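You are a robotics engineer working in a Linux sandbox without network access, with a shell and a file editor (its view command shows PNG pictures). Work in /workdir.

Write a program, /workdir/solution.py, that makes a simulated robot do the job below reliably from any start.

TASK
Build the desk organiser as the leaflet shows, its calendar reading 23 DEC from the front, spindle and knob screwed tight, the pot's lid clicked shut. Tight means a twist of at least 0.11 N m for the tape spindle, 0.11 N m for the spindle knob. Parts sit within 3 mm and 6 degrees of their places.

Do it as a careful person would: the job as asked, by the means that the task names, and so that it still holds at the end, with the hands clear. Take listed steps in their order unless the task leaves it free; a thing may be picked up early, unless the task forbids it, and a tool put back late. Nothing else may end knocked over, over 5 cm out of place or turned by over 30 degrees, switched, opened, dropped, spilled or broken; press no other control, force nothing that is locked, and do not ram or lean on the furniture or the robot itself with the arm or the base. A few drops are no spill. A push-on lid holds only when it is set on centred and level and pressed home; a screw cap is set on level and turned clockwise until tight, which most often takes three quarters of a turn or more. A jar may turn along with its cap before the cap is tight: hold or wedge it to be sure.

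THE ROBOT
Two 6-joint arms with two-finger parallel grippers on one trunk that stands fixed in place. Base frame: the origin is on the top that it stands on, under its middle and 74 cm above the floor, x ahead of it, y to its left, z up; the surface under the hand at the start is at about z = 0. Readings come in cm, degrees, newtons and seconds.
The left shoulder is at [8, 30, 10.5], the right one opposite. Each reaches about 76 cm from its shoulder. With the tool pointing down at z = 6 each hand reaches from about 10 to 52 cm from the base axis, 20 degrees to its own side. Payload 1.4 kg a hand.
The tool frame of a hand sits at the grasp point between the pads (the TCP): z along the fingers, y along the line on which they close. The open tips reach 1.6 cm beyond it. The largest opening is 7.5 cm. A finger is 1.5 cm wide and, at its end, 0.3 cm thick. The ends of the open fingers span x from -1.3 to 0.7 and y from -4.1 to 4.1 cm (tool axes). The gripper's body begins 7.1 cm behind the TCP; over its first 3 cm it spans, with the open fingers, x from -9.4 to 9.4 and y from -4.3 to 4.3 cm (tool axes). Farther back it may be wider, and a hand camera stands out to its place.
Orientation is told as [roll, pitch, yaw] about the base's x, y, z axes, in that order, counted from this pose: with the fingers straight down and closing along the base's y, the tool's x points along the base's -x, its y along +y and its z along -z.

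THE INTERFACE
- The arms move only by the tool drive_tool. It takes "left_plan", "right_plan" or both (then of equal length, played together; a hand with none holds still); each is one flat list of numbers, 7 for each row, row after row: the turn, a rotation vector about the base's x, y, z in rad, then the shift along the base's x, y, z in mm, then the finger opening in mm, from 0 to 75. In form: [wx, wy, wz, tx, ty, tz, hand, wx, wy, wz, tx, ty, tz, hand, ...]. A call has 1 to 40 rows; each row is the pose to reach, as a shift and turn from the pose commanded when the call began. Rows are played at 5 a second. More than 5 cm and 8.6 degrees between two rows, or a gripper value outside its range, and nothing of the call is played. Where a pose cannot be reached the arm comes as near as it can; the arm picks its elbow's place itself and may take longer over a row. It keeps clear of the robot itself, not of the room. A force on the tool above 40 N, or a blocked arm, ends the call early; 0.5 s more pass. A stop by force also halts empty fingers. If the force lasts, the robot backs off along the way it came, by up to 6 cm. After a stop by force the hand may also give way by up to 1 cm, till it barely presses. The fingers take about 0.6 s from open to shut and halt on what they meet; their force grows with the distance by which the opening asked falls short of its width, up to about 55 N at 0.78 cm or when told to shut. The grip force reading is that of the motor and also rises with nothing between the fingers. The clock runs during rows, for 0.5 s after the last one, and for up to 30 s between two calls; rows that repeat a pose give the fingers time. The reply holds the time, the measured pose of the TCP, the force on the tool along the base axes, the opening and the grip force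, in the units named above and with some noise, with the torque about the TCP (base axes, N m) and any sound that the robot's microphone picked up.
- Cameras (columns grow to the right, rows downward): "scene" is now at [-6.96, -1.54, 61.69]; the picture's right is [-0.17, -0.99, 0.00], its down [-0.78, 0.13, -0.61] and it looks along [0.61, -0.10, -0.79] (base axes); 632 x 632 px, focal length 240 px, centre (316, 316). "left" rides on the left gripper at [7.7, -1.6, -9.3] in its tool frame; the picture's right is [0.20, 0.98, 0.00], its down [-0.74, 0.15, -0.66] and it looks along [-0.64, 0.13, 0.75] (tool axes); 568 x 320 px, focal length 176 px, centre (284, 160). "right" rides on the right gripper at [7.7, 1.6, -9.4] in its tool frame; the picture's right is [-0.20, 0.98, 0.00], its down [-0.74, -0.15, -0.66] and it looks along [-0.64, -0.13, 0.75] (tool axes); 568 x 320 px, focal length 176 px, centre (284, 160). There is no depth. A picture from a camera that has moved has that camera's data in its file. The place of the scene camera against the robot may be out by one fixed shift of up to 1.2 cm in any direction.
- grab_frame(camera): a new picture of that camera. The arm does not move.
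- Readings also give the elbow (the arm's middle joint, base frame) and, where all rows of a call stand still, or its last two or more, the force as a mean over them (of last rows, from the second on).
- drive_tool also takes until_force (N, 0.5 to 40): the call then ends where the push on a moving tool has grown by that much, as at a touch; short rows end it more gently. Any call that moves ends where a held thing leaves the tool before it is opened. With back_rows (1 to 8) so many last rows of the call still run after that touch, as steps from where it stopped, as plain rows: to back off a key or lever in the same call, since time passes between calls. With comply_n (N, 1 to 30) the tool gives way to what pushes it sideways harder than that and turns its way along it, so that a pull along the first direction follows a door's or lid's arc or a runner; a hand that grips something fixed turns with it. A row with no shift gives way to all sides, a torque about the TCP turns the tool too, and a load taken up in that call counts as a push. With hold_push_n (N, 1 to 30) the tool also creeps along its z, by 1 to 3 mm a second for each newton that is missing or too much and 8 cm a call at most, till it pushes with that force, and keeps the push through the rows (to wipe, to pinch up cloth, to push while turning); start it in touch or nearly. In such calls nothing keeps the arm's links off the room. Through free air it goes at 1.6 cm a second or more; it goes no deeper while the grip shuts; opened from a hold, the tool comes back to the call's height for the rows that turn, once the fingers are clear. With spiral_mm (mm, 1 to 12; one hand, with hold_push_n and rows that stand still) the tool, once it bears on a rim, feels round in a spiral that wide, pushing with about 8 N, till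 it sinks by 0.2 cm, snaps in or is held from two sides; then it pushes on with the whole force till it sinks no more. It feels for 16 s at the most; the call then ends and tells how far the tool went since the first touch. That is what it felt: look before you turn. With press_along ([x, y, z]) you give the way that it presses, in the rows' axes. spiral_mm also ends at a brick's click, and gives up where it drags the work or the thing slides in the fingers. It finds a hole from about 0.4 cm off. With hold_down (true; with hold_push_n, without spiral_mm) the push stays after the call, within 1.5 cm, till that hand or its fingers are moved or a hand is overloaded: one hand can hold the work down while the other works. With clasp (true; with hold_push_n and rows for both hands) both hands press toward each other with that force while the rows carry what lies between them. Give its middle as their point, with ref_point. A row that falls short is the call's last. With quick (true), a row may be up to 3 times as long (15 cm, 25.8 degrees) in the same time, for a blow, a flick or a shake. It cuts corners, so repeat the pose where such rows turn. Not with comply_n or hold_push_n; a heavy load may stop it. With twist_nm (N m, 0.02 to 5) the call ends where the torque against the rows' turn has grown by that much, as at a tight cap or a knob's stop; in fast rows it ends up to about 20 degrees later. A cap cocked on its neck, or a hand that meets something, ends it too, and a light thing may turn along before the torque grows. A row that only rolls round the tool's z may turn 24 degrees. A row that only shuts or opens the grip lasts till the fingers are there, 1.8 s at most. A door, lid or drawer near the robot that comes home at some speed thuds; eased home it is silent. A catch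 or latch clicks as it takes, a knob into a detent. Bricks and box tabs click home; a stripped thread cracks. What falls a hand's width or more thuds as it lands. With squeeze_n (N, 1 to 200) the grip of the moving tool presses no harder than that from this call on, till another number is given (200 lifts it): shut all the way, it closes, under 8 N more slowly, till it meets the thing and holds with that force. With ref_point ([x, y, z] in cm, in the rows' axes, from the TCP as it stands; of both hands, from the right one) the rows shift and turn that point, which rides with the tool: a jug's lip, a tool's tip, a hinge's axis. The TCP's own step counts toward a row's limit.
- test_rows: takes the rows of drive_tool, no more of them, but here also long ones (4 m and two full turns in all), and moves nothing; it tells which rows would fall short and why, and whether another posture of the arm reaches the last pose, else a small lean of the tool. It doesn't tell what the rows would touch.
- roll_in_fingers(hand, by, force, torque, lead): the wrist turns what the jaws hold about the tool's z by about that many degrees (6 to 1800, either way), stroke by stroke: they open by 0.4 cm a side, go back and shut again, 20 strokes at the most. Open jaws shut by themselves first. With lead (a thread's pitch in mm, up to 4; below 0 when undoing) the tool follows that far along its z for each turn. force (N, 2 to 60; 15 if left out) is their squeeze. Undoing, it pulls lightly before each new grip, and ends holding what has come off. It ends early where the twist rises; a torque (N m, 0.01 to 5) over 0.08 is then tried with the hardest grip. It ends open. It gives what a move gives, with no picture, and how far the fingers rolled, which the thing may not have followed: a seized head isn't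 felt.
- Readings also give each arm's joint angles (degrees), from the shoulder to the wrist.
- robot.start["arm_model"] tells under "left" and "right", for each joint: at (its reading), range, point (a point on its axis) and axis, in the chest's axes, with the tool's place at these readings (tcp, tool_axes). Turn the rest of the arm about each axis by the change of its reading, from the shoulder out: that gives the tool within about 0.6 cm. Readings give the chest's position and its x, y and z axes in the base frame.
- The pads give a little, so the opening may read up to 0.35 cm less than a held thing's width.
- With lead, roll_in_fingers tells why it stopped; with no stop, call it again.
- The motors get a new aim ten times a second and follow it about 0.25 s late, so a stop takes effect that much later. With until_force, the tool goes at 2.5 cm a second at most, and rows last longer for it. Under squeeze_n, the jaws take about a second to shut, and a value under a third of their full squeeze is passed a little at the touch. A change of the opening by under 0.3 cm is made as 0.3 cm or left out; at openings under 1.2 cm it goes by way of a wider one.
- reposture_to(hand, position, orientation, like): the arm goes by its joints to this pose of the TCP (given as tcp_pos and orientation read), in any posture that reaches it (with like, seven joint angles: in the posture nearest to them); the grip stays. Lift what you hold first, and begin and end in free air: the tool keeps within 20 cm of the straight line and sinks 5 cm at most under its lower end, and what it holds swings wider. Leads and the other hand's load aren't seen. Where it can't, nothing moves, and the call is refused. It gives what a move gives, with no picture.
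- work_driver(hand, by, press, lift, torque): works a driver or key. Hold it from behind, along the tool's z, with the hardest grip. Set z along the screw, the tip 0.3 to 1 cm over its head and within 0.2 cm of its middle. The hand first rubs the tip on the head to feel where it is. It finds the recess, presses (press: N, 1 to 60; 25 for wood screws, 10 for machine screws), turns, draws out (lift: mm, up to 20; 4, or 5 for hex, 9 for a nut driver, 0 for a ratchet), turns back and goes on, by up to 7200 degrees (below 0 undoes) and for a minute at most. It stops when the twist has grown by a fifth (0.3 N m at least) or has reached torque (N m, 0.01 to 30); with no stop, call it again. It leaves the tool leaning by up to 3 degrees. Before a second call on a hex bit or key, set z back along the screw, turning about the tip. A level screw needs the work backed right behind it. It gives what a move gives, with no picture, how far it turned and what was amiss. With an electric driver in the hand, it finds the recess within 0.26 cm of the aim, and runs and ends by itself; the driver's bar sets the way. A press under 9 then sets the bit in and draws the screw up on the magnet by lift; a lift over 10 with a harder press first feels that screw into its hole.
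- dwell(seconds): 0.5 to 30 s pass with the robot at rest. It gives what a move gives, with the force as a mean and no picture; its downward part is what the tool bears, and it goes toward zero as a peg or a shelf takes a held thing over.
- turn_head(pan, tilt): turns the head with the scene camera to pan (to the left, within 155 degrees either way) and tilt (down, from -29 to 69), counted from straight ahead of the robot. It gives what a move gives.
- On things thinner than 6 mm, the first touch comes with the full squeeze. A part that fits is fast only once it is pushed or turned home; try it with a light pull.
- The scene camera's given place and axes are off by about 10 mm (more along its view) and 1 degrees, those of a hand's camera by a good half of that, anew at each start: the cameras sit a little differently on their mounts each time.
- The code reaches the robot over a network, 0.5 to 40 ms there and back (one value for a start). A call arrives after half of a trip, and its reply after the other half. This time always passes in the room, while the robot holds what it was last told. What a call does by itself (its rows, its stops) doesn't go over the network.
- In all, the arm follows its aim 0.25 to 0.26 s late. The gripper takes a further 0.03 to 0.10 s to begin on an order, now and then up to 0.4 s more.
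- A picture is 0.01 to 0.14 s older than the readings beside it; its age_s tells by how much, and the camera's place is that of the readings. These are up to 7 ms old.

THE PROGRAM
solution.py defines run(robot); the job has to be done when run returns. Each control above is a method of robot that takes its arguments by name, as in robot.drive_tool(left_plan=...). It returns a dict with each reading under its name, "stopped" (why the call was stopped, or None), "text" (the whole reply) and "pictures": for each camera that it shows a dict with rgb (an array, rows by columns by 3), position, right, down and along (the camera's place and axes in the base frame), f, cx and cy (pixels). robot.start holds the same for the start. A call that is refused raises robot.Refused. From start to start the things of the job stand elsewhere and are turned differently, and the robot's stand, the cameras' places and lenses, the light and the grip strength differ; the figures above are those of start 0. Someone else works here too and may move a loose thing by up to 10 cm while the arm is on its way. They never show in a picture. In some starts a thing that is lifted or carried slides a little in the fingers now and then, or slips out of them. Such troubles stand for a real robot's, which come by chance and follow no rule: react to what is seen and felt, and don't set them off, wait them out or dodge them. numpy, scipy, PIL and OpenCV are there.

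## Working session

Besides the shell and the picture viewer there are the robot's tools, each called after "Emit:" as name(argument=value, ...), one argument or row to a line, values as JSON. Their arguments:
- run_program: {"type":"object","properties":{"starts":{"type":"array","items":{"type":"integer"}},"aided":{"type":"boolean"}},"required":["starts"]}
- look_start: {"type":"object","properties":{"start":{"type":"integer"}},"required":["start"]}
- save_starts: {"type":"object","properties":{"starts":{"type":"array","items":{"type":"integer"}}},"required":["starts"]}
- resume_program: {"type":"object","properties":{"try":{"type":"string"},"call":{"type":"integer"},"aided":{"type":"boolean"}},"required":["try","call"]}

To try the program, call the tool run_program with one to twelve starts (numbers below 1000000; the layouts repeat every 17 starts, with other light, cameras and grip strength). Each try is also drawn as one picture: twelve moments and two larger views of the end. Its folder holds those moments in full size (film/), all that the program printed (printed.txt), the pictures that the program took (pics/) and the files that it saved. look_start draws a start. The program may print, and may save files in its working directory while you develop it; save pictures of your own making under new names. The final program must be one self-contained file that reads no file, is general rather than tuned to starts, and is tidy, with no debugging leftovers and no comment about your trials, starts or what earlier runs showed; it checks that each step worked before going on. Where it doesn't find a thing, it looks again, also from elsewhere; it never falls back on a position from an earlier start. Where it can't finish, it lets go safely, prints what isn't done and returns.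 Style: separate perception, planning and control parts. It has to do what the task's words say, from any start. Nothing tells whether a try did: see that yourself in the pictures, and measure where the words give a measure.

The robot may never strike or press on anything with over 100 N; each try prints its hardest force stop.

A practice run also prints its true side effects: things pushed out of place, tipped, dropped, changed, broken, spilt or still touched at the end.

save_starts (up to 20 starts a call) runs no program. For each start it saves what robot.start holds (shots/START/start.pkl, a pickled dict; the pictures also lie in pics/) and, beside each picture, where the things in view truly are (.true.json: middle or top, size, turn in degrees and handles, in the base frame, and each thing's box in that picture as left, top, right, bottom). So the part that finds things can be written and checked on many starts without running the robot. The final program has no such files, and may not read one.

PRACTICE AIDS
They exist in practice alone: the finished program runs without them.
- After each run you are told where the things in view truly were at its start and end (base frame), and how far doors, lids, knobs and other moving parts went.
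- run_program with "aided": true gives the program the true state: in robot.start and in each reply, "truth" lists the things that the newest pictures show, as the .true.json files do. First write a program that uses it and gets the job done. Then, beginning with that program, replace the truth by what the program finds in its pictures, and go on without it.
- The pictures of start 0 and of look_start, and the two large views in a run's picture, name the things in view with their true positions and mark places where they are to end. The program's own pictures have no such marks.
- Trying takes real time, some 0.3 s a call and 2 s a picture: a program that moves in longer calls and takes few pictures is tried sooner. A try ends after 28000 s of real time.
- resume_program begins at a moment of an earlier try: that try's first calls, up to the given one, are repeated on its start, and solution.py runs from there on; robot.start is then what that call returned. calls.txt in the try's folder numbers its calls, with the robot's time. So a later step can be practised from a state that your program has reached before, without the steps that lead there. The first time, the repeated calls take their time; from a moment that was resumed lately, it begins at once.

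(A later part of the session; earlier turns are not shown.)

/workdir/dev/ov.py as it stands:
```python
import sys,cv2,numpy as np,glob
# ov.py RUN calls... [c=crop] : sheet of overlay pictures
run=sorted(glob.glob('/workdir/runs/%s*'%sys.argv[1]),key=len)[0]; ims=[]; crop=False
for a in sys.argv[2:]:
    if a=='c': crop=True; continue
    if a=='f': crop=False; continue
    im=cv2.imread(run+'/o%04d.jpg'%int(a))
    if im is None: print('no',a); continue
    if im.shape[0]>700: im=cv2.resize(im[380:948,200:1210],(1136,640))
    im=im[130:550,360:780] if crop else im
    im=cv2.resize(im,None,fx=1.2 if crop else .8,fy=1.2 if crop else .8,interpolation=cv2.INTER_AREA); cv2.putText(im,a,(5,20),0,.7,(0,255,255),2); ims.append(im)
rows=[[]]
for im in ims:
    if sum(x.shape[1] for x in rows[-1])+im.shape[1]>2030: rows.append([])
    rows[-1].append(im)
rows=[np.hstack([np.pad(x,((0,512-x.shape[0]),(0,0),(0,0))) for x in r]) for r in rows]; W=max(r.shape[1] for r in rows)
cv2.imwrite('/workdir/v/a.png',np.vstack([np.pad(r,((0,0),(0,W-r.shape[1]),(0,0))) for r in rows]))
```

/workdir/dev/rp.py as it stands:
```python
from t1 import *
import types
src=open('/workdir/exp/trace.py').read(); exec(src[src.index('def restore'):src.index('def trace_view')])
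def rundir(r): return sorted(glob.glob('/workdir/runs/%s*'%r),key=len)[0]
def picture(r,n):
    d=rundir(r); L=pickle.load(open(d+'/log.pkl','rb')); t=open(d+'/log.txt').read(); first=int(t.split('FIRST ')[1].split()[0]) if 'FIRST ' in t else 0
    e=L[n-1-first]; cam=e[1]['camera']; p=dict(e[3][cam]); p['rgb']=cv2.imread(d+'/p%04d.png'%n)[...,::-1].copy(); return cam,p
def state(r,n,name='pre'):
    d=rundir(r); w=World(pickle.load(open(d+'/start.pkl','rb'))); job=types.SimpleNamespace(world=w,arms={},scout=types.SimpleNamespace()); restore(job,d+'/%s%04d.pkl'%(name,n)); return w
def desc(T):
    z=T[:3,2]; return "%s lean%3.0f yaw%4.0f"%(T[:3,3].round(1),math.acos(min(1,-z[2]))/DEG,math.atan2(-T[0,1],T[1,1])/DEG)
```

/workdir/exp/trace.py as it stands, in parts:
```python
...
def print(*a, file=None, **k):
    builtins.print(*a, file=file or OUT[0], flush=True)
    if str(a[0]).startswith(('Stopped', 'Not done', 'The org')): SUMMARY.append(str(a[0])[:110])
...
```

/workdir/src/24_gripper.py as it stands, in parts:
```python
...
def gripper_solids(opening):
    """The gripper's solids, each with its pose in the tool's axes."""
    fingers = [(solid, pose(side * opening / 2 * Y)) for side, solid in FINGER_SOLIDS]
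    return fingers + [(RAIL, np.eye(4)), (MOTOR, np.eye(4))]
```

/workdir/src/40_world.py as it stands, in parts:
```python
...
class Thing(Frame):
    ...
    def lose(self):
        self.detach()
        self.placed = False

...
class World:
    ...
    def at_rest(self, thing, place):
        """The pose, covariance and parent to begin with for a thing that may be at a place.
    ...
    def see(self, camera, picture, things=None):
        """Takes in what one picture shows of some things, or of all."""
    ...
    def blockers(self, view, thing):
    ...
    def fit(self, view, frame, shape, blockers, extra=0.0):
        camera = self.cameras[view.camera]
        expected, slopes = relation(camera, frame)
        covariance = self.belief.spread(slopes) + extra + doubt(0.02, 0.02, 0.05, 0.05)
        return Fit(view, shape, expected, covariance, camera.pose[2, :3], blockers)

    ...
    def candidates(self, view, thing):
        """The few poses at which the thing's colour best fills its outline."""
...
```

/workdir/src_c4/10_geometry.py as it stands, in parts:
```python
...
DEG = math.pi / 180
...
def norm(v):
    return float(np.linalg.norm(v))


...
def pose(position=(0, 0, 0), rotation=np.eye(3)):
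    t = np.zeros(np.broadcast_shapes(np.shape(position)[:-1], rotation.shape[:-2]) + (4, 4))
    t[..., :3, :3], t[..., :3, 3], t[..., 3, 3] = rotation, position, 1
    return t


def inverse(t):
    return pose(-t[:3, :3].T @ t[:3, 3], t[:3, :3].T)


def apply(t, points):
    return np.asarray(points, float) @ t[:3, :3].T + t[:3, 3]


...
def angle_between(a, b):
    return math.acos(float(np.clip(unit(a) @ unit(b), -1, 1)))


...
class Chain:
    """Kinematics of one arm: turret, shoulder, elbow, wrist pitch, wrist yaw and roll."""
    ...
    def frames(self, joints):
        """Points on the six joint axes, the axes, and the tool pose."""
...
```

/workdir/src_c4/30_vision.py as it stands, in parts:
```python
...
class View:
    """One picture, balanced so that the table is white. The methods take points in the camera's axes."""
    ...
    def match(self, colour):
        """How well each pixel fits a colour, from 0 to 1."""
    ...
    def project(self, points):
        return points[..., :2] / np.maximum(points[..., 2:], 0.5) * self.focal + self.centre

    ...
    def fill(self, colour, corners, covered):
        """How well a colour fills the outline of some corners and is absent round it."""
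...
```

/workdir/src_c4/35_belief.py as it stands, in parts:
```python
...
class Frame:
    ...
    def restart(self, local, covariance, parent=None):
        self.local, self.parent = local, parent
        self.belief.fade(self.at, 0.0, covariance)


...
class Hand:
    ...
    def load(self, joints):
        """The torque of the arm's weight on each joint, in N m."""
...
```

View /workdir/v/a.png

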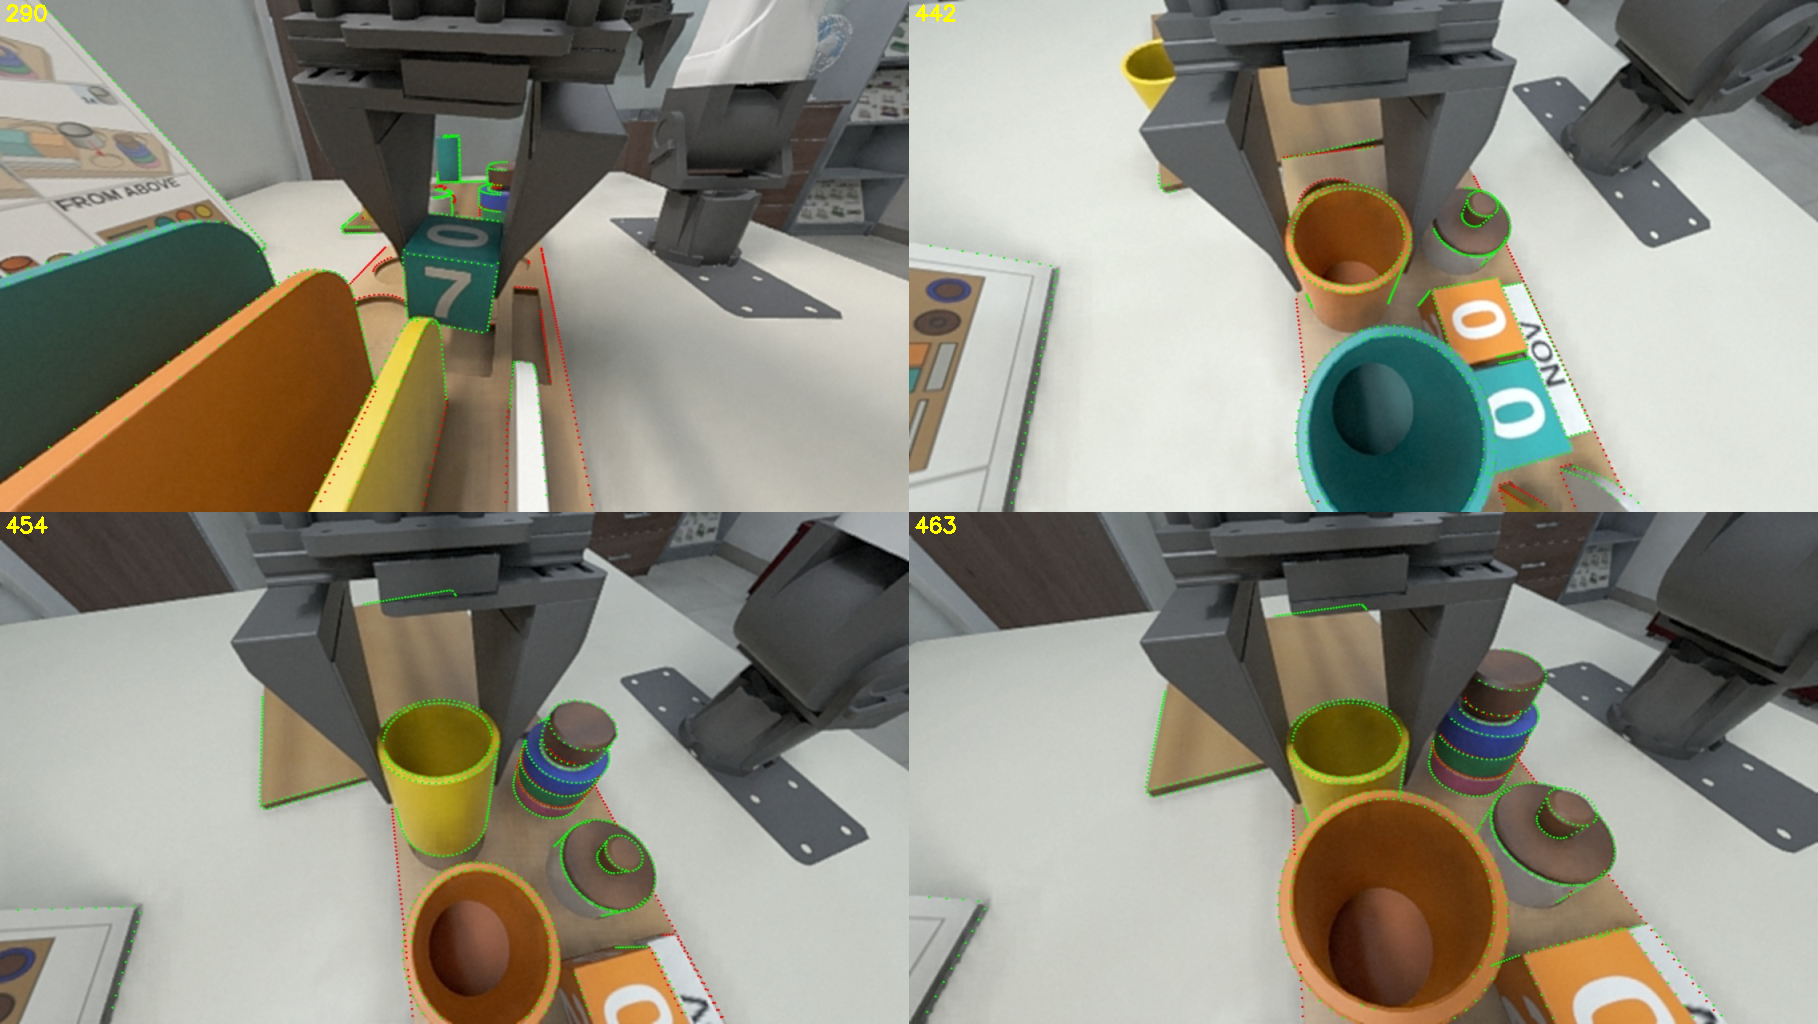

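```bash
cd /workdir; grep -n -B12 -A22 'SETBACK the orange divider has slid' runs/016_start31/log.txt | cut -c1-170; grep -B8 -A14 'SETBACK the orange divider has slid' runs/016_start32/log.txt | cut -c1-170;  grep -A22 'SETBACK something' runs/016_start31/log.txt | cut -c1-150; cd dev; python3 - <<'E'
import pickle
O=pickle.load(open('bq_016_start28.pkl','rb'))
print([(o[1],o[4],round(o[8],2),int(o[9]),round(float(o[10]),2),int(o[11])) for o in O if o[0][-2:]=='31' and o[3]=='teal cup' and 170<o[1]<240])
E
```

```text
417-  look 393 left 
418-  pick orange divider seen True [-0.   -0.02  0.  ] [0.01 0.01 0.03]
419-  settle [ 0.1  -0.18 -0.08] [ 0.1  -0.12 -0.04]
420-  settle [-0.02 -0.02 -0.15] [-0.27 -0.08  0.14]
421-  settle [0.04 0.   0.01] [-0.28  0.03  0.02]
422-  gripped 0.53 0.6
423-  grasped None
424-  merits [0.   0.43]
425-  look 400 scene 
426-  scene True True [ 0.04  0.   -0.01  0.04 -0.31  0.03] [-0.07 -0.11  3.32]
427-  look 401 left 
428-  held True True [-0.01 -0.06 -0.5   0.32 -0.48  0.13] [ 0.14 -0.12  2.91]
429:  SETBACK the orange divider has slid in the fingers
430-MOVE call 401 cpu 51 orange divider left [31.1 -8.7 11.1] lean13 yaw-94 -> [31.2 -8.8  8.3] lean8 yaw-94 seat
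431-  merits [0.   0.43]
432-  look 403 scene 
433-  scene True True [ 0.06 -0.03 -0.28  0.19 -0.51  0.05] [-0.03 -0.    3.63]
434-  look 404 left 
435-  held True True [ 0.06 -0.03 -0.33  0.48 -0.6   0.2 ] [ 0.08 -0.1   3.62]
436-  lead [-1.  0.  0.]
437-  look 406 scene 
438-  scene True True [ 0.1  -0.02 -0.25  0.44 -0.64  0.17] [0.18 0.05 2.31]
439-  look 407 left 
440-  held True True [ 0.05 -0.04 -0.36  0.43 -0.64  0.26] [0.31 0.04 2.27]
441-  settle [-0.04  0.05 -0.17] [ 0.11 -0.1   0.19]
442-  settle [ 0.08 -0.05 -0.09] [-0.02  0.3  -0.05]
443-  settle [-0.08  0.02 -0.44] [ 0.42  0.43 -0.16]
444-  probe 0.89 [0.36 0.07 0.5 ]
445-  slid [-0.11  0.02  0.65]
446-  probe 0.3 [ 0.02  0.03 -0.18]
447-  look 415 scene 
448-  scene True True [ 0.06 -0.03 -0.33  0.44 -0.65  0.22] [-0.07  0.12 -0.11]
449-  look 416 left 
450-  held True True [ 0.03 -0.04 -0.4   0.44 -0.54  0.21] [ 0.07 -0.02 -0.09]
451-  down True [ 0.07 -0.02 -0.11]
  settle [ 0.01  0.05 -0.11] [ 0.15  0.18 -0.2 ]
  gripped 0.5 0.6
  grasped None
  merits [0.   0.43]
  look 242 scene month bar:illegible
  scene True True [-0.07 -0.01  0.04 -0.14  0.74 -0.03] [ 0.2  -0.09  3.73]
  look 243 left month bar:illegible
  held True True [-0.09 -0.04 -0.34  0.32 -0.98  0.08] [0.46 0.08 3.37]
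  SETBACK the orange divider has slid in the fingers
MOVE call 243 cpu 25 orange divider left [28.4 -5.9 11.5] lean13 yaw-90 -> [28.3 -5.7  8.2] lean8 yaw-90 seat
  merits [0.   0.43]
  look 245 scene month bar:illegible
  scene True True [-0.09 -0.04 -0.24  0.18 -0.53  0.04] [0.07 0.17 3.33]
  look 246 left month bar:illegible
  held True True [-0.09 -0.04 -0.31  0.3  -0.99  0.14] [0.29 0.25 3.23]
  lead [-1.  0.  0.]
  look 248 scene month bar:illegible
  scene True True [-0.09 -0.04 -0.24  0.23 -0.69  0.12] [0.06 0.13 2.08]
  look 249 left month bar:illegible
  held True True [-0.1  -0.05 -0.33  0.35 -0.97  0.17] [0.27 0.23 1.97]
  settle [-0.22 -0.    0.13] [-0.19 -0.25  0.1 ]
  settle [-0.   -0.16  0.16] [-0.06 -0.42  0.06]
  settle [ 0.07  0.1  -0.02] [ 0.05  0.2  -0.11]
  SETBACK something has moved
  view teal cup [ 47.  -54.    2.5] None
  view teal cup [ 35.  -60.    2.5] None
  view teal cup [ 47.  -48.    2.5] None
  look 224 scene teal cup?:illegible
  view teal cup [ 37.85 -50.16   5.32] None
  view teal cup [ 37.85 -50.16   5.32] None
  view teal cup [ 37.85 -50.16   5.32] None
  look 225 scene teal cup?:illegible
  view teal cup [ 37.82 -50.11   5.32] None
  view teal cup [ 37.82 -50.11   5.32] None
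  view teal cup [ 37.82 -50.11   5.32] None
  look 226 scene teal cup?:illegible
  view teal cup [ 37.79 -50.07   5.32] None
  view teal cup [ 37.79 -50.07   5.32] None
  view teal cup [ 37.79 -50.07   5.32] None
  look 227 scene teal cup?:illegible
  view teal cup [ 37.76 -50.03   5.32] None
  view teal cup [ 37.76 -50.03   5.32] None
  view teal cup [ 37.76 -50.03   5.32] None
  look 228 scene teal cup?:illegible
  view teal cup [ 37.73 -49.99   5.32] None
  view teal cup [ 37.73 -49.99   5.32] None
[(171, False, 0.99, 92, 0.42, 36), (173, False, 0.97, 145, 1.0, 86), (175, False, 0.99, 389, 0.86, 19), (177, False, 0.89, 250, 1.0, 31), (179, False, 0.96, 223, 0.82, 28), (181, False, 0.97, 145, 1.0, 86), (183, False, 0.86, 358, 1.0, 22), (185, False, 0.89, 255, 0.99, 30), (187, False, 0.95, 266, 0.83, 24), (189, False, 0.97, 145, 1.0, 86), (196, False, 0.89, 165, 0.57, 31), (198, False, 0.92, 161, 0.54, 31), (204, False, 1.0, 92, 0.32, 29), (206, False, 0.86, 165, 0.5, 29), (210, False, 0.96, 321, 1.0, 29), (213, False, 0.81, 167, 1.0, 75), (216, False, 0.75, 53, 0.17, 26), (222, False, 0.46, 251, 1.0, 33), (222, True, 0.53, 218, 0.85, 33)]
```

```bash
cd /workdir; python3 dev/ov.py 016_start31 f 213 216 222 224; grep -n -E 'MOVE|look 2(3|4)' runs/016_start31/log.txt | sed -n 8,32p | cut -c1-170
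```

```text
243:  look 233 right teal cup?:illegible
246:  look 235 right teal cup?:illegible
251:  look 238 right teal cup?:illegible
254:  look 240 right teal cup?:illegible
257:  look 242 right 
258:MOVE call 242 cpu 40 blue roll right [ 19.1 -51.1   2.9] lean1 yaw-110 -> [ 25.  -31.4   7.1] lean0 yaw-23 seat
259:  look 244 right 
266:  look 249 right 
281:MOVE call 258 cpu 42 knob right [ 28.1 -63.    2.8] lean8 yaw-89 -> [ 13.4 -58.7   2. ] lean23 yaw-150 spot
293:MOVE call 270 cpu 42 knob right [ 13.1 -59.1   1.9] lean0 yaw-110 -> [ 25.  -31.4   8.9] lean0 yaw37 seat
349:MOVE call 328 cpu 46 teal divider left [29.3 30.8  8.9] lean23 yaw88 -> [34.6 -9.1  9.2] lean22 yaw-95 seat
416:MOVE call 391 cpu 50 orange divider left [40.4 30.6  7.4] lean7 yaw89 -> [31.3 -8.9  7.8] lean7 yaw-94 seat
430:MOVE call 401 cpu 51 orange divider left [31.1 -8.7 11.1] lean13 yaw-94 -> [31.2 -8.8  8.3] lean8 yaw-94 seat
454:MOVE call 418 cpu 52 yellow divider left [23.5 31.   5.9] lean0 yaw89 -> [28.1 -8.7  6.3] lean0 yaw-94 seat
484:MOVE call 441 cpu 54 white divider left [34.7 30.7  4.4] lean7 yaw89 -> [24.9 -8.4  4.8] lean7 yaw-94 seat
516:MOVE call 466 cpu 55 teal cube left [15.8 14.2  2.6] lean14 yaw34 -> [ 27.3 -16.1   4. ] lean15 yaw-94 seat
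540:MOVE call 488 cpu 60 orange cube left [31.1 17.8  4.2] lean1 yaw-1 -> [19.   4.   2.6] lean0 yaw-15 spot
551:MOVE call 499 cpu 60 orange cube right [18.9  4.1  2.5] lean0 yaw-15 -> [ 27.1 -20.3   4.1] lean0 yaw-94 seat
577:MOVE call 520 cpu 63 month bar left [23.7 18.4  4.7] lean15 yaw-91 -> [ 23.7 -17.6   3.8] lean15 yaw-94 seat
602:MOVE call 540 cpu 66 pot right [ 30.3 -40.7   3.4] lean5 yaw80 -> [ 24.9 -25.6   4.2] lean0 yaw66 seat
626:MOVE call 560 cpu 68 lid right [ 30.  -46.8   3.9] lean2 yaw-130 -> [ 24.9 -25.5   6.9] lean0 yaw36 seat
647:MOVE call 576 cpu 69 teal cup right [ 37.8 -50.1   8.2] lean0 yaw70 -> [ 32.8 -18.    8.8] lean0 yaw126 seat
670:MOVE call 593 cpu 71 orange cup right [ 38.4 -65.    6.3] lean12 yaw-71 -> [ 32.3 -24.4   7.2] lean23 yaw66 seat
693:MOVE call 610 cpu 73 yellow cup right [ 41.3 -38.4   5.1] lean0 yaw80 -> [ 31.9 -30.4   5.8] lean0 yaw-84 seat
```

View /workdir/v/a.png

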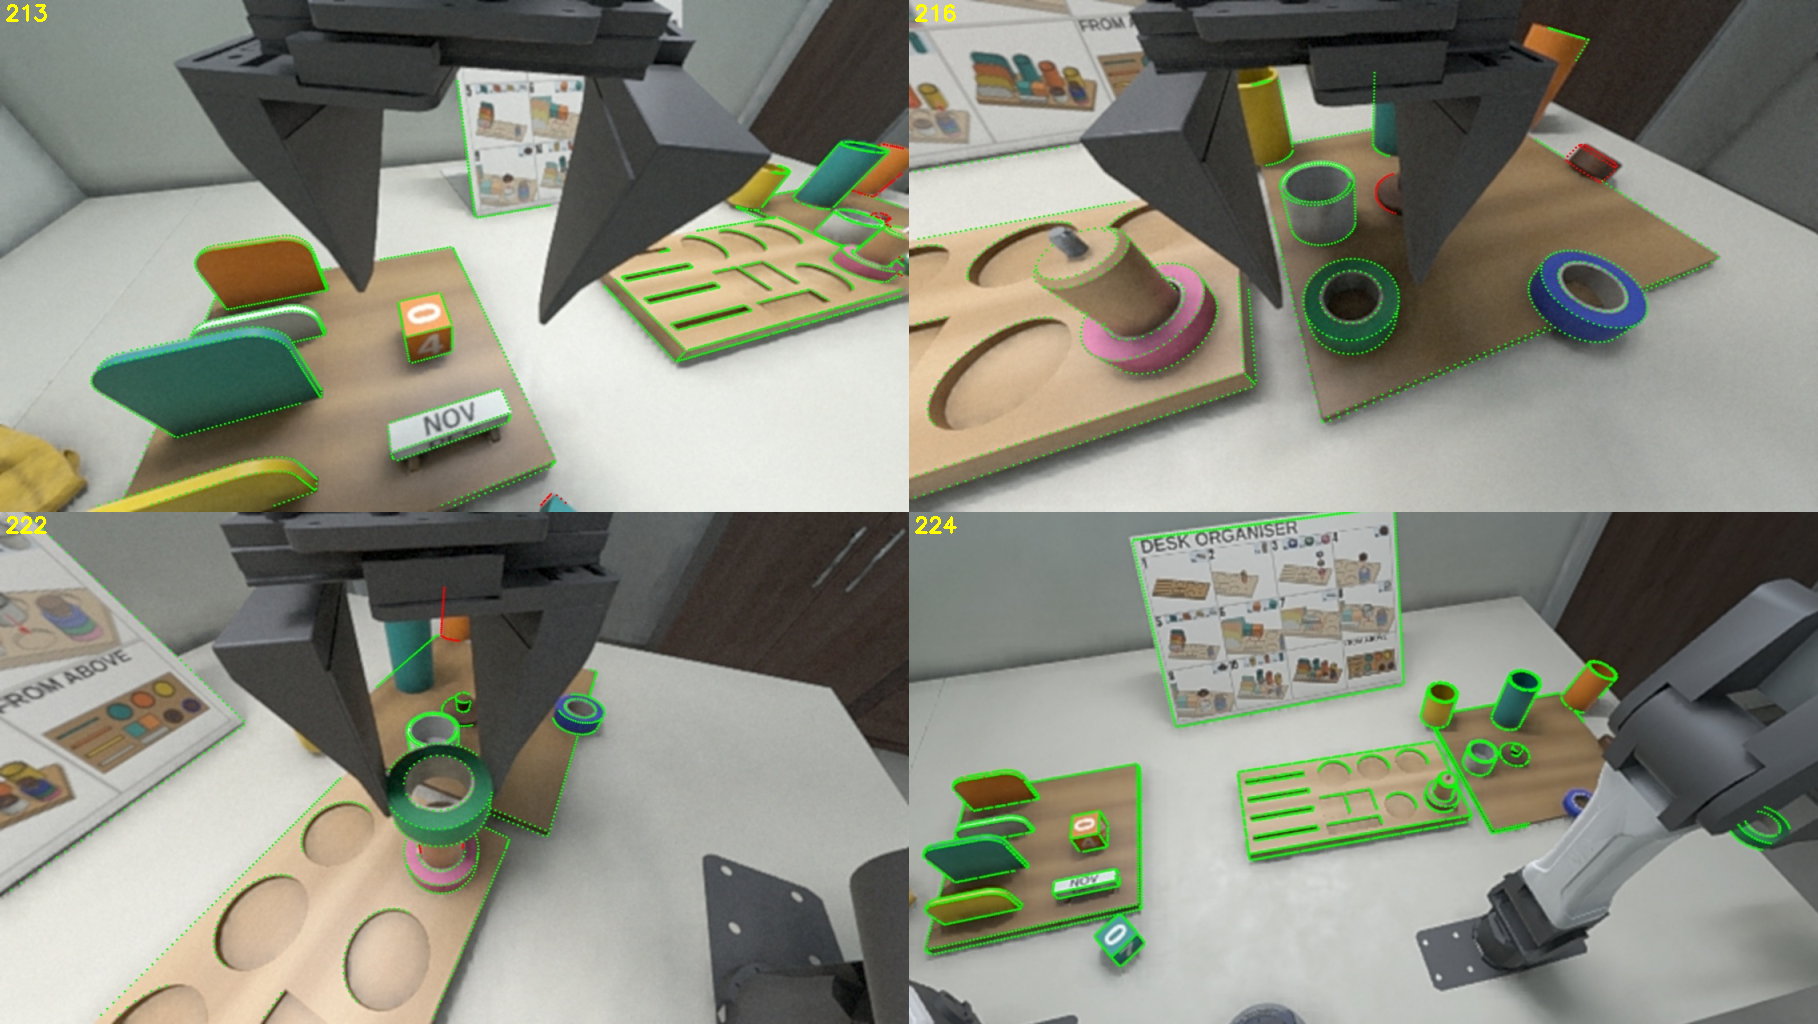

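```bash
cd /workdir; awk '/look 16[0-9]/,/look 216/' runs/016_start31/log.txt | grep -v settle | cut -c1-150 | head -70; cd dev; cat > gb.py <<'E'
from rp import *
ims=[]
for run,n in (('016_start31',222),('016_start31',213),('016_start35',412),('016_start28',290)):
    w=state(run,n); cam,p=picture(run,n); v=View(cam,p); h=w.hands[cam]; C=w.cameras[cam].local
    a=cv2.resize((255*(p['rgb']/255.)**.6).astype('u1'),None,fx=3,fy=3,interpolation=cv2.INTER_CUBIC)
    for s,pl in gripper_solids(h.opening):
        c=apply(inverse(C)@pl,s.corners)
        if (c[:,2]>.5).all(): cv2.polylines(a,[cv2.convexHull(np.rint(3*(v.project(c)+.5)).astype(np.int32))],True,(0,255,0),1)
    a=a[::-1,::-1][:420,400:1360].copy(); cv2.putText(a,'%s %.1f'%(cam,h.opening),(5,20),0,.7,(255,0,0),2); ims.append(a)
cv2.imwrite('/workdir/v/a.png',np.vstack([np.hstack(ims[:2]),np.hstack(ims[2:])])[...,::-1])
E
python3 gb.py
```

```text
  look 161 right knob:missing, teal divider?, yellow divider?, white divider?, orange cube?, month bar?
  view knob [ 35.  -45.    2.5] right
  look 163 right knob:missing, teal divider?, yellow divider?, white divider?, orange cube?, month bar?
  look 165 scene knob:missing, teal divider?, yellow divider?, white divider?, orange cube?, month bar?
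  view knob [ 35.  -45.    2.5] right
  look 167 right knob:missing, teal divider?, yellow divider?, white divider?, orange cube?, month bar?
  view knob [ 35.  -45.    2.5] right
  look 169 right knob?, teal divider?, yellow divider?, white divider?, orange cube?, month bar?
  view knob [ 28.62 -63.79   0.61] right
  look 171 right knob?, teal divider?, yellow divider?, white divider?, orange cube?, month bar?
  look 173 scene knob:missing, teal divider?, yellow divider?, white divider?, orange cube?, month bar?
  view knob [ 35.  -45.    2.5] right
  look 175 right knob:missing, teal divider?, yellow divider?, white divider?, orange cube?, month bar?
  view knob [ 35.  -45.    2.5] right
  look 177 right knob:missing, teal divider?, yellow divider?, white divider?, orange cube?, month bar?
  view knob [ 35.  -45.    2.5] right
  look 179 right knob:missing, teal divider?, yellow divider?, white divider?, orange cube?, month bar?
  look 181 scene knob:missing, teal divider?, yellow divider?, white divider?, orange cube?, month bar?
  view knob [ 35.  -45.    2.5] right
  look 183 right knob:missing, teal divider?, yellow divider?, white divider?, orange cube?, month bar?
  view knob [ 35.  -45.    2.5] right
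  look 185 right knob:missing, teal divider?, yellow divider?, white divider?, orange cube?, month bar?
  view knob [ 35.  -45.    2.5] right
  look 187 right knob:missing, teal divider?, yellow divider?, white divider?, orange cube?, month bar?
  look 189 scene knob:missing, teal divider?, yellow divider?, white divider?, orange cube?, month bar?
MOVE call 189 cpu 28 pink roll right [ 20.8 -67.8   1.8] lean1 yaw-100 -> [ 25.2 -31.7   3.9] lean0 yaw-4 seat
  look 191 right knob?, teal divider?, yellow divider?, white divider?, orange cube?, month bar?
  pick pink roll seen True [0.02 0.   0.  ] [-0.06  0.03 -0.  ]
  gripped 4.48 4.6
  grasped None
  merits [0.34]
  look 196 right knob?, teal divider?, yellow divider?, white divider?, orange cube?, month bar?
  held True True [-0.01  0.05  0.02 -0.06 -0.04  0.  ] [-0.06  0.08  7.34]
  lead [0. 0. 0.]
  look 198 right knob?, teal divider?, yellow divider?, white divider?, orange cube?, month bar?
  held True True [-0.01  0.08  0.05 -0.22 -0.24  0.  ] [-0.04  0.04  5.62]
  probe 4.64 [-0.02  0.02  4.28]
  probe 0.3 [ 0.1   0.07 -0.09]
  look 204 right knob?, teal divider?, yellow divider?, white divider?, orange cube?, month bar?
  held True True [-0.01  0.07  0.07  0.17 -0.21  0.  ] [ 0.08  0.09 -0.03]
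  down True [ 0.08  0.09 -0.05]
  look 206 right knob?, teal divider?, yellow divider?, white divider?, orange cube?, month bar?
  released True [0.09 0.07 0.01] 0.19
  view knob [ 28.47 -63.24   0.73] right
  look 208 right knob?, teal divider?, yellow divider?, white divider?, orange cube?, month bar?
  view knob [ 28.47 -63.24   0.73] right
  look 210 right teal divider?, yellow divider?, white divider?, orange cube?, month bar?
  view month bar [24.17 17.72  3.05] left
  look 213 left 
MOVE call 213 cpu 31 green roll right [ 23.2 -40.2   2.9] lean0 yaw-10 -> [ 25.2 -31.7   5.6] lean0 yaw-53 seat
  look 216 right 
```

View /workdir/v/a.png

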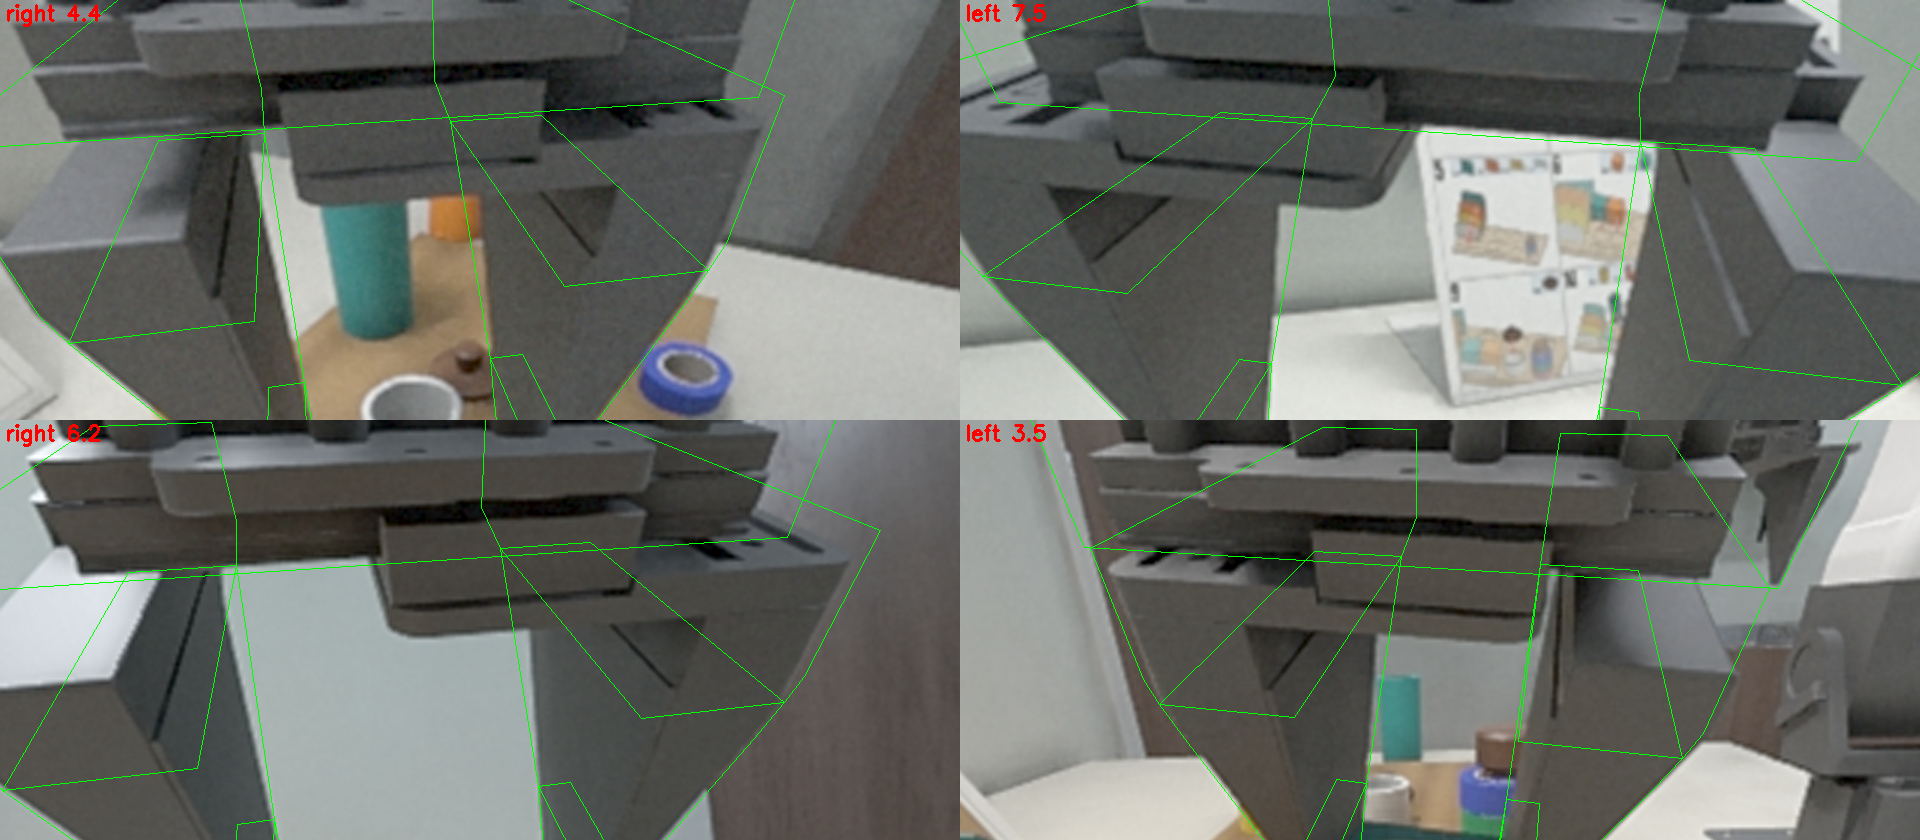

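```bash
cd /workdir; grep -E '^  (look|view)|MOVE' runs/016_start31/log.txt | awk '/look 161/{exit} {print}' | cut -c1-60 | grep -E 'view|knob|MOVE' | sed -E 's/ +/ /g; s/, (teal|yellow|white|orange).*//' | paste -sd';' | cut -c1-3000; cd dev; cat > fk.py <<'E'
from rp import *
# fk.py RUN part calls : replay the search for a part
run,name=sys.argv[1:3]; tiles=[]
for n in map(int,sys.argv[3:]):
    w=state(run,n); cam,p=picture(run,n); t=w.things[name]; ref=state(run,int(os.environ.get('REF',n))).things[name].pose; t.lose(); v=w.see(cam,p)
    places,cov=w.candidates(v,t); bl=w.blockers(v,t); out=[]
    for pl in places:
        t.restart(*w.at_rest(t,pl)); F=w.fit(v,t,t.shape,bl); P=w.cameras[cam].pose@F.place
        out.append('(%.1f,%.1f,%.1f t%.0f)q%.2f f%.2f'%(*P[:3,3],angle_between(P[:3,2],Z)/DEG,F.quality,v.fill(t.kind.key_colour,apply(F.place,t.kind.key_corners),cov)))
    print(n,cam,' '.join(out))
    x,y=v.project(apply(inverse(w.cameras[cam].pose),ref[:3,3]))
    a=cv2.getRectSubPix(p['rgb'],(50,50),(float(x),float(y))); m=cv2.getRectSubPix((255*v.match(t.kind.key_colour)).astype('u1'),(50,50),(float(x),float(y)))
    a=cv2.resize(np.vstack([a,np.dstack([m]*3)]),None,fx=4,fy=4,interpolation=cv2.INTER_CUBIC); cv2.putText(a,str(n),(2,14),0,.5,(255,0,0),1); tiles.append(a)
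cv2.imwrite('/workdir/v/a.png',np.hstack(tiles)[...,::-1])
E
sed -i '1a import os' fk.py; REF=258 OMP_NUM_THREADS=1 python3 fk.py 016_start31 knob 7 9 11 13 169 171 191 208 210
```

```text
 view spindle [ 26. -54. 2.5] right; look 9 right green roll?, blue roll:missing, knob:missing,; view blue roll [ 20. -48. 2.5] right; look 11 right knob:missing; view knob [ 41. -51. 2.5] right; look 13 right knob:missing; view knob [ 14. -42. 2.5] right; look 15 right knob:missing; view knob [ 38. -48. 2.5] right; look 17 right knob:missing; look 19 scene knob:missing; view knob [ 38. -48. 2.5] right; look 21 right knob:missing; view knob [ 35. -45. 2.5] right; look 23 right knob?; view knob [ 28.57 -61.64 1.58] right; look 25 right knob?; look 27 scene knob:missing; view knob [ 35. -45. 2.5] right; look 29 right knob:missing; view knob [ 35. -45. 2.5] right; look 31 right knob?; view knob [ 28.01 -63.58 0.54] right; look 33 right knob?; look 35 scene knob:missing; view knob [ 35. -45. 2.5] right; look 37 right knob:missing; view knob [ 35. -45. 2.5] right; look 39 right knob:missing; view knob [ 35. -45. 2.5] right; look 41 right knob:missing; look 43 scene knob:missing; view knob [ 35. -45. 2.5] right; look 45 right knob:missing; view knob [ 35. -45. 2.5] right; look 47 right knob:missing; view knob [ 35. -45. 2.5] right; look 49 right knob?; look 51 scene knob:missing; view knob [ 35. -45. 2.5] right; look 53 right knob:missing; view knob [ 35. -45. 2.5] right; look 55 right knob:missing; view knob [ 35. -45. 2.5] right; look 57 right knob?; look 59 scene knob:missing; view knob [ 35. -45. 2.5] right; look 61 right knob:missing; view knob [ 35. -45. 2.5] right; look 63 right knob:missing; view knob [ 35. -45. 2.5] right; look 65 right knob:missing; look 67 scene knob:missing; view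 knob [ 35. -45. 2.5] right; look 69 right knob?;MOVE call 69 cpu 14 spindle right [ 30.2 -53.2 4.6] lean0 ; look 71 right knob?; look 78 right knob?; look 80 right knob?; look 82 right knob?; look 85 right knob?; look 89 right knob?; look 93 right knob?; look 97 right knob?; look 101 right knob?; look 105 right knob?; look 109 right knob?; look 113 right knob?; look 117 right knob?; look 121 right knob?; look 125 right knob?; view knob [ 28.27 -63.23 0.74] right; look 127 right knob?; view knob [ 28.27 -63.23 0.74] right; look 129 right knob?; view knob [ 28.27 -63.23 0.74] right; look 131 right knob?; look 133 scene knob:missing; view knob [ 35. -45. 2.5] right; look 135 right knob?; view knob [ 28.1 -63.76 0.64] right; look 137 right knob?; view knob [ 28.35 -63.05 1.23] right; look 139 right knob?; look 141 scene knob:missing; view knob [ 35. -45. 2.5] right; look 143 right knob:missing; view knob [ 35. -45. 2.5] right; look 145 right knob:missing; view knob [ 35. -45. 2.5] right; look 147 right knob?; look 149 scene knob:missing; view knob [ 35. -45. 2.5] right; look 151 right knob:missing; view knob [ 35. -45. 2.5] right; look 153 right knob:missing; view knob [ 35. -45. 2.5] right; look 155 right knob?; look 157 scene knob:missing; view knob [ 35. -45. 2.5] right; look 159 right knob:missing; view knob [ 35. -45. 2.5] right
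7 scene (32.4,-47.9,0.6 t0)q0.65 f0.63 (57.6,-23.3,1.1 t0)q0.60 f0.30 (31.2,18.9,0.6 t0)q0.67 f0.38 (33.1,-47.1,0.8 t0)q0.68 f0.71 (59.2,-33.7,1.0 t1)q0.44 f0.23 (40.0,-64.7,0.7 t0)q0.45 f0.22
9 right (28.9,-63.5,0.8 t16)q0.65 f0.82
11 right (29.1,-64.0,0.8 t10)q0.56 f0.72 (28.0,-62.7,1.9 t3)q0.61 f0.64
13 right (27.8,-63.8,0.7 t10)q0.50 f0.63 (28.7,-62.1,1.6 t4)q0.56 f0.49
169 right (28.6,-63.8,0.6 t2)q0.75 f0.56 (27.9,-62.1,1.9 t16)q0.71 f0.61
171 right (29.3,-63.1,0.7 t9)q0.68 f0.77 (28.0,-63.1,1.8 t23)q0.93 f0.74
191 right (28.5,-63.2,0.7 t11)q0.76 f0.72
208 right (28.5,-63.7,0.7 t12)q0.71 f0.79 (28.2,-62.5,1.7 t3)q0.63 f0.62
210 right (29.0,-63.3,0.8 t17)q0.76 f0.78
```

View /workdir/v/a.png

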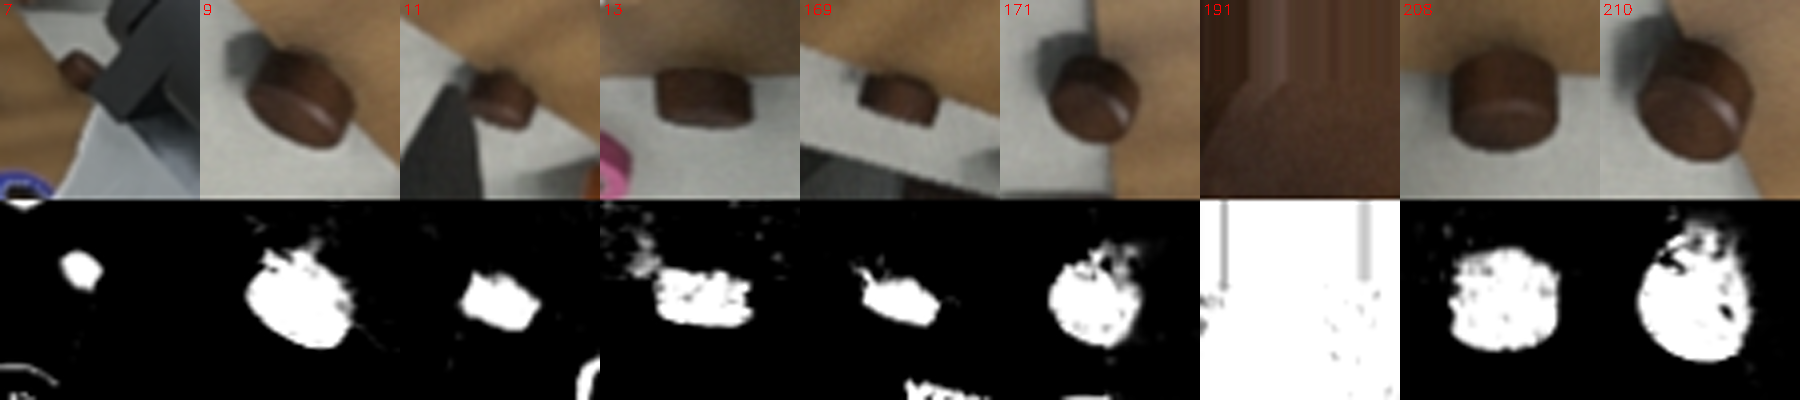

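```bash
cd /workdir; cp -r src src_c5; cd dev; cat > sf3.py <<'E'
from rp import *
B=pickle.load(open('sf.pkl','rb')); ch=Chain((8,-30))
def seg(p,a,b):
    t=np.clip((p-a)@(b-a)/((b-a)@(b-a)),0,1); return norm(p-a-t*(b-a))
for z,lean,roll,r,q,q0 in B:
    pts,_,tool=ch.frames(q0)
    cam=apply(tool,np.array([8.3,1.6,-10.]))
    print(z,lean,roll,r+.5,'cam %.1f %.1f'%(seg(cam,pts[1],pts[2]),norm(cam-pts[1])),'axis %.1f'%seg(pts[1],apply(tool,np.array([0,0,1.])),apply(tool,np.array([0,0,-9.]))),'palm %.1f'%norm(apply(tool,np.array([-1,0,-6.]))-pts[1]))
E
python3 sf3.py | paste - -; sed -n 1,94p ../src/10_geometry.py | grep -A3 '^def'
```

```text
3 0 0 14.0 cam 6.3 6.4 axis 14.0 palm 15.1	3 0 12 12.0 cam 5.8 6.0 axis 12.0 palm 13.1
3 0 -12 14.5 cam 6.4 6.6 axis 14.5 palm 15.6	3 0 25 8.0 cam 5.6 5.9 axis 8.0 palm 9.0
3 0 -25 14.0 cam 6.6 6.7 axis 14.0 palm 15.0	3 0 40 7.5 cam 7.5 7.8 axis 7.6 palm 8.4
3 0 -40 11.5 cam 6.4 6.6 axis 11.5 palm 12.4	3 0 60 10.0 cam 11.5 11.5 axis 10.1 palm 10.7
3 0 90 11.0 cam 15.7 15.7 axis 11.1 palm 11.2	3 0 -90 11.0 cam 13.3 13.3 axis 11.1 palm 11.2
3 20 0 18.1 cam 7.1 7.1 axis 15.1 palm 17.1	3 20 25 14.100000000000001 cam 6.8 6.8 axis 11.1 palm 13.0
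3 20 60 11.600000000000001 cam 10.5 10.5 axis 8.7 palm 10.3	3 20 90 12.600000000000001 cam 14.5 14.5 axis 9.8 palm 10.9
7 0 0 11.5 cam 5.5 7.4 axis 11.5 palm 12.7	7 0 12 9.0 cam 5.1 7.4 axis 9.0 palm 10.3
7 0 -12 12.0 cam 5.5 7.4 axis 12.0 palm 13.2	7 0 25 6.0 cam 5.6 8.4 axis 6.0 palm 7.4
7 0 -25 11.5 cam 5.8 7.6 axis 11.5 palm 12.7	7 0 40 7.5 cam 8.3 9.8 axis 7.6 palm 8.7
7 0 -40 9.5 cam 6.3 8.2 axis 9.5 palm 10.6	7 0 60 9.5 cam 12.2 12.7 axis 9.6 palm 10.4
7 0 90 10.5 cam 16.5 16.5 axis 10.6 palm 10.9	7 0 -90 10.5 cam 14.0 14.3 axis 10.6 palm 10.9
7 20 0 16.6 cam 6.4 6.4 axis 14.4 palm 15.7	7 20 60 12.100000000000001 cam 11.7 11.8 axis 10.3 palm 10.9
7 20 90 13.100000000000001 cam 16.0 16.0 axis 11.3 palm 11.4	7 45 0 19.85 cam 7.5 7.5 axis 13.8 palm 16.4
12 0 0 6.5 cam 4.9 11.8 axis 6.5 palm 10.6	12 0 12 5.0 cam 5.4 12.3 axis 5.0 palm 9.6
12 0 -12 7.0 cam 4.7 11.6 axis 7.0 palm 11.0	12 0 25 6.0 cam 7.2 12.7 axis 6.1 palm 10.2
12 0 -25 6.5 cam 5.0 11.9 axis 6.5 palm 10.6	12 0 40 7.5 cam 9.8 13.6 axis 7.6 palm 11.2
12 0 -40 7.5 cam 7.0 12.4 axis 7.6 palm 11.2	12 0 60 8.5 cam 13.1 15.5 axis 8.6 palm 11.8
12 0 90 9.0 cam 17.2 18.2 axis 9.2 palm 11.8	12 0 -90 9.0 cam 14.7 16.5 axis 9.2 palm 11.8
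def unit(v):
    v = np.asarray(v, float)
    return v / np.maximum(np.linalg.norm(v, axis=-1, keepdims=True), 1e-12)

--
def norm(v):
    return float(np.linalg.norm(v))


def rot(vector):
    return cv2.Rodrigues(np.asarray(vector, float))[0]


def rotvec(matrix):
    return Rotation.from_matrix(matrix[:3, :3]).as_rotvec()


def rot_about(axis, angle):
    i, j = (axis + 1) % 3, (axis + 2) % 3
    r = np.zeros(np.shape(angle) + (3, 3))
    r[..., axis, axis] = 1
--
def rot_between(a, b):
    """The shortest turn that takes direction a to direction b."""
    axis = np.cross(unit(a), unit(b))
    return rot(unit(axis) * math.atan2(norm(axis), unit(a) @ unit(b)))
--
def pose(position=(0, 0, 0), rotation=np.eye(3)):
    t = np.zeros(np.broadcast_shapes(np.shape(position)[:-1], rotation.shape[:-2]) + (4, 4))
    t[..., :3, :3], t[..., :3, 3], t[..., 3, 3] = rotation, position, 1
    return t
--
def inverse(t):
    return pose(-t[:3, :3].T @ t[:3, 3], t[:3, :3].T)


def apply(t, points):
    return np.asarray(points, float) @ t[:3, :3].T + t[:3, 3]


def apply_each(poses, points):
    return points @ poses[:, :3, :3].swapaxes(1, 2) + poses[:, None, :3, 3]


def shifted(t, shift):
    return pose(t[..., :3, 3] + shift, t[..., :3, :3])


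def turned(t, rotation, about):
    """Pose t turned about a point."""
    return pose(about + rotation @ (t[:3, 3] - about), rotation @ t[:3, :3])

--
def nudged(t, step):
    """Pose t moved by a shift and a turn, both in its own axes."""
    return t @ pose(step[:3], rot(step[3:]))

--
def difference(a, b):
    """The step that nudges pose a into pose b."""
    d = inverse(a) @ b
    return np.r_[d[:3, 3], rotvec(d)]
--
def adjoint(t):
    """Carries a nudge of pose t over to the axes that t is given in."""
    r = t[:3, :3]
    return np.block([[r, np.cross(np.eye(3), t[:3, 3]) @ r], [0 * r, r]])
--
def between(a, b, share):
    return nudged(a, share * difference(a, b))


def yaw_of(t):
```

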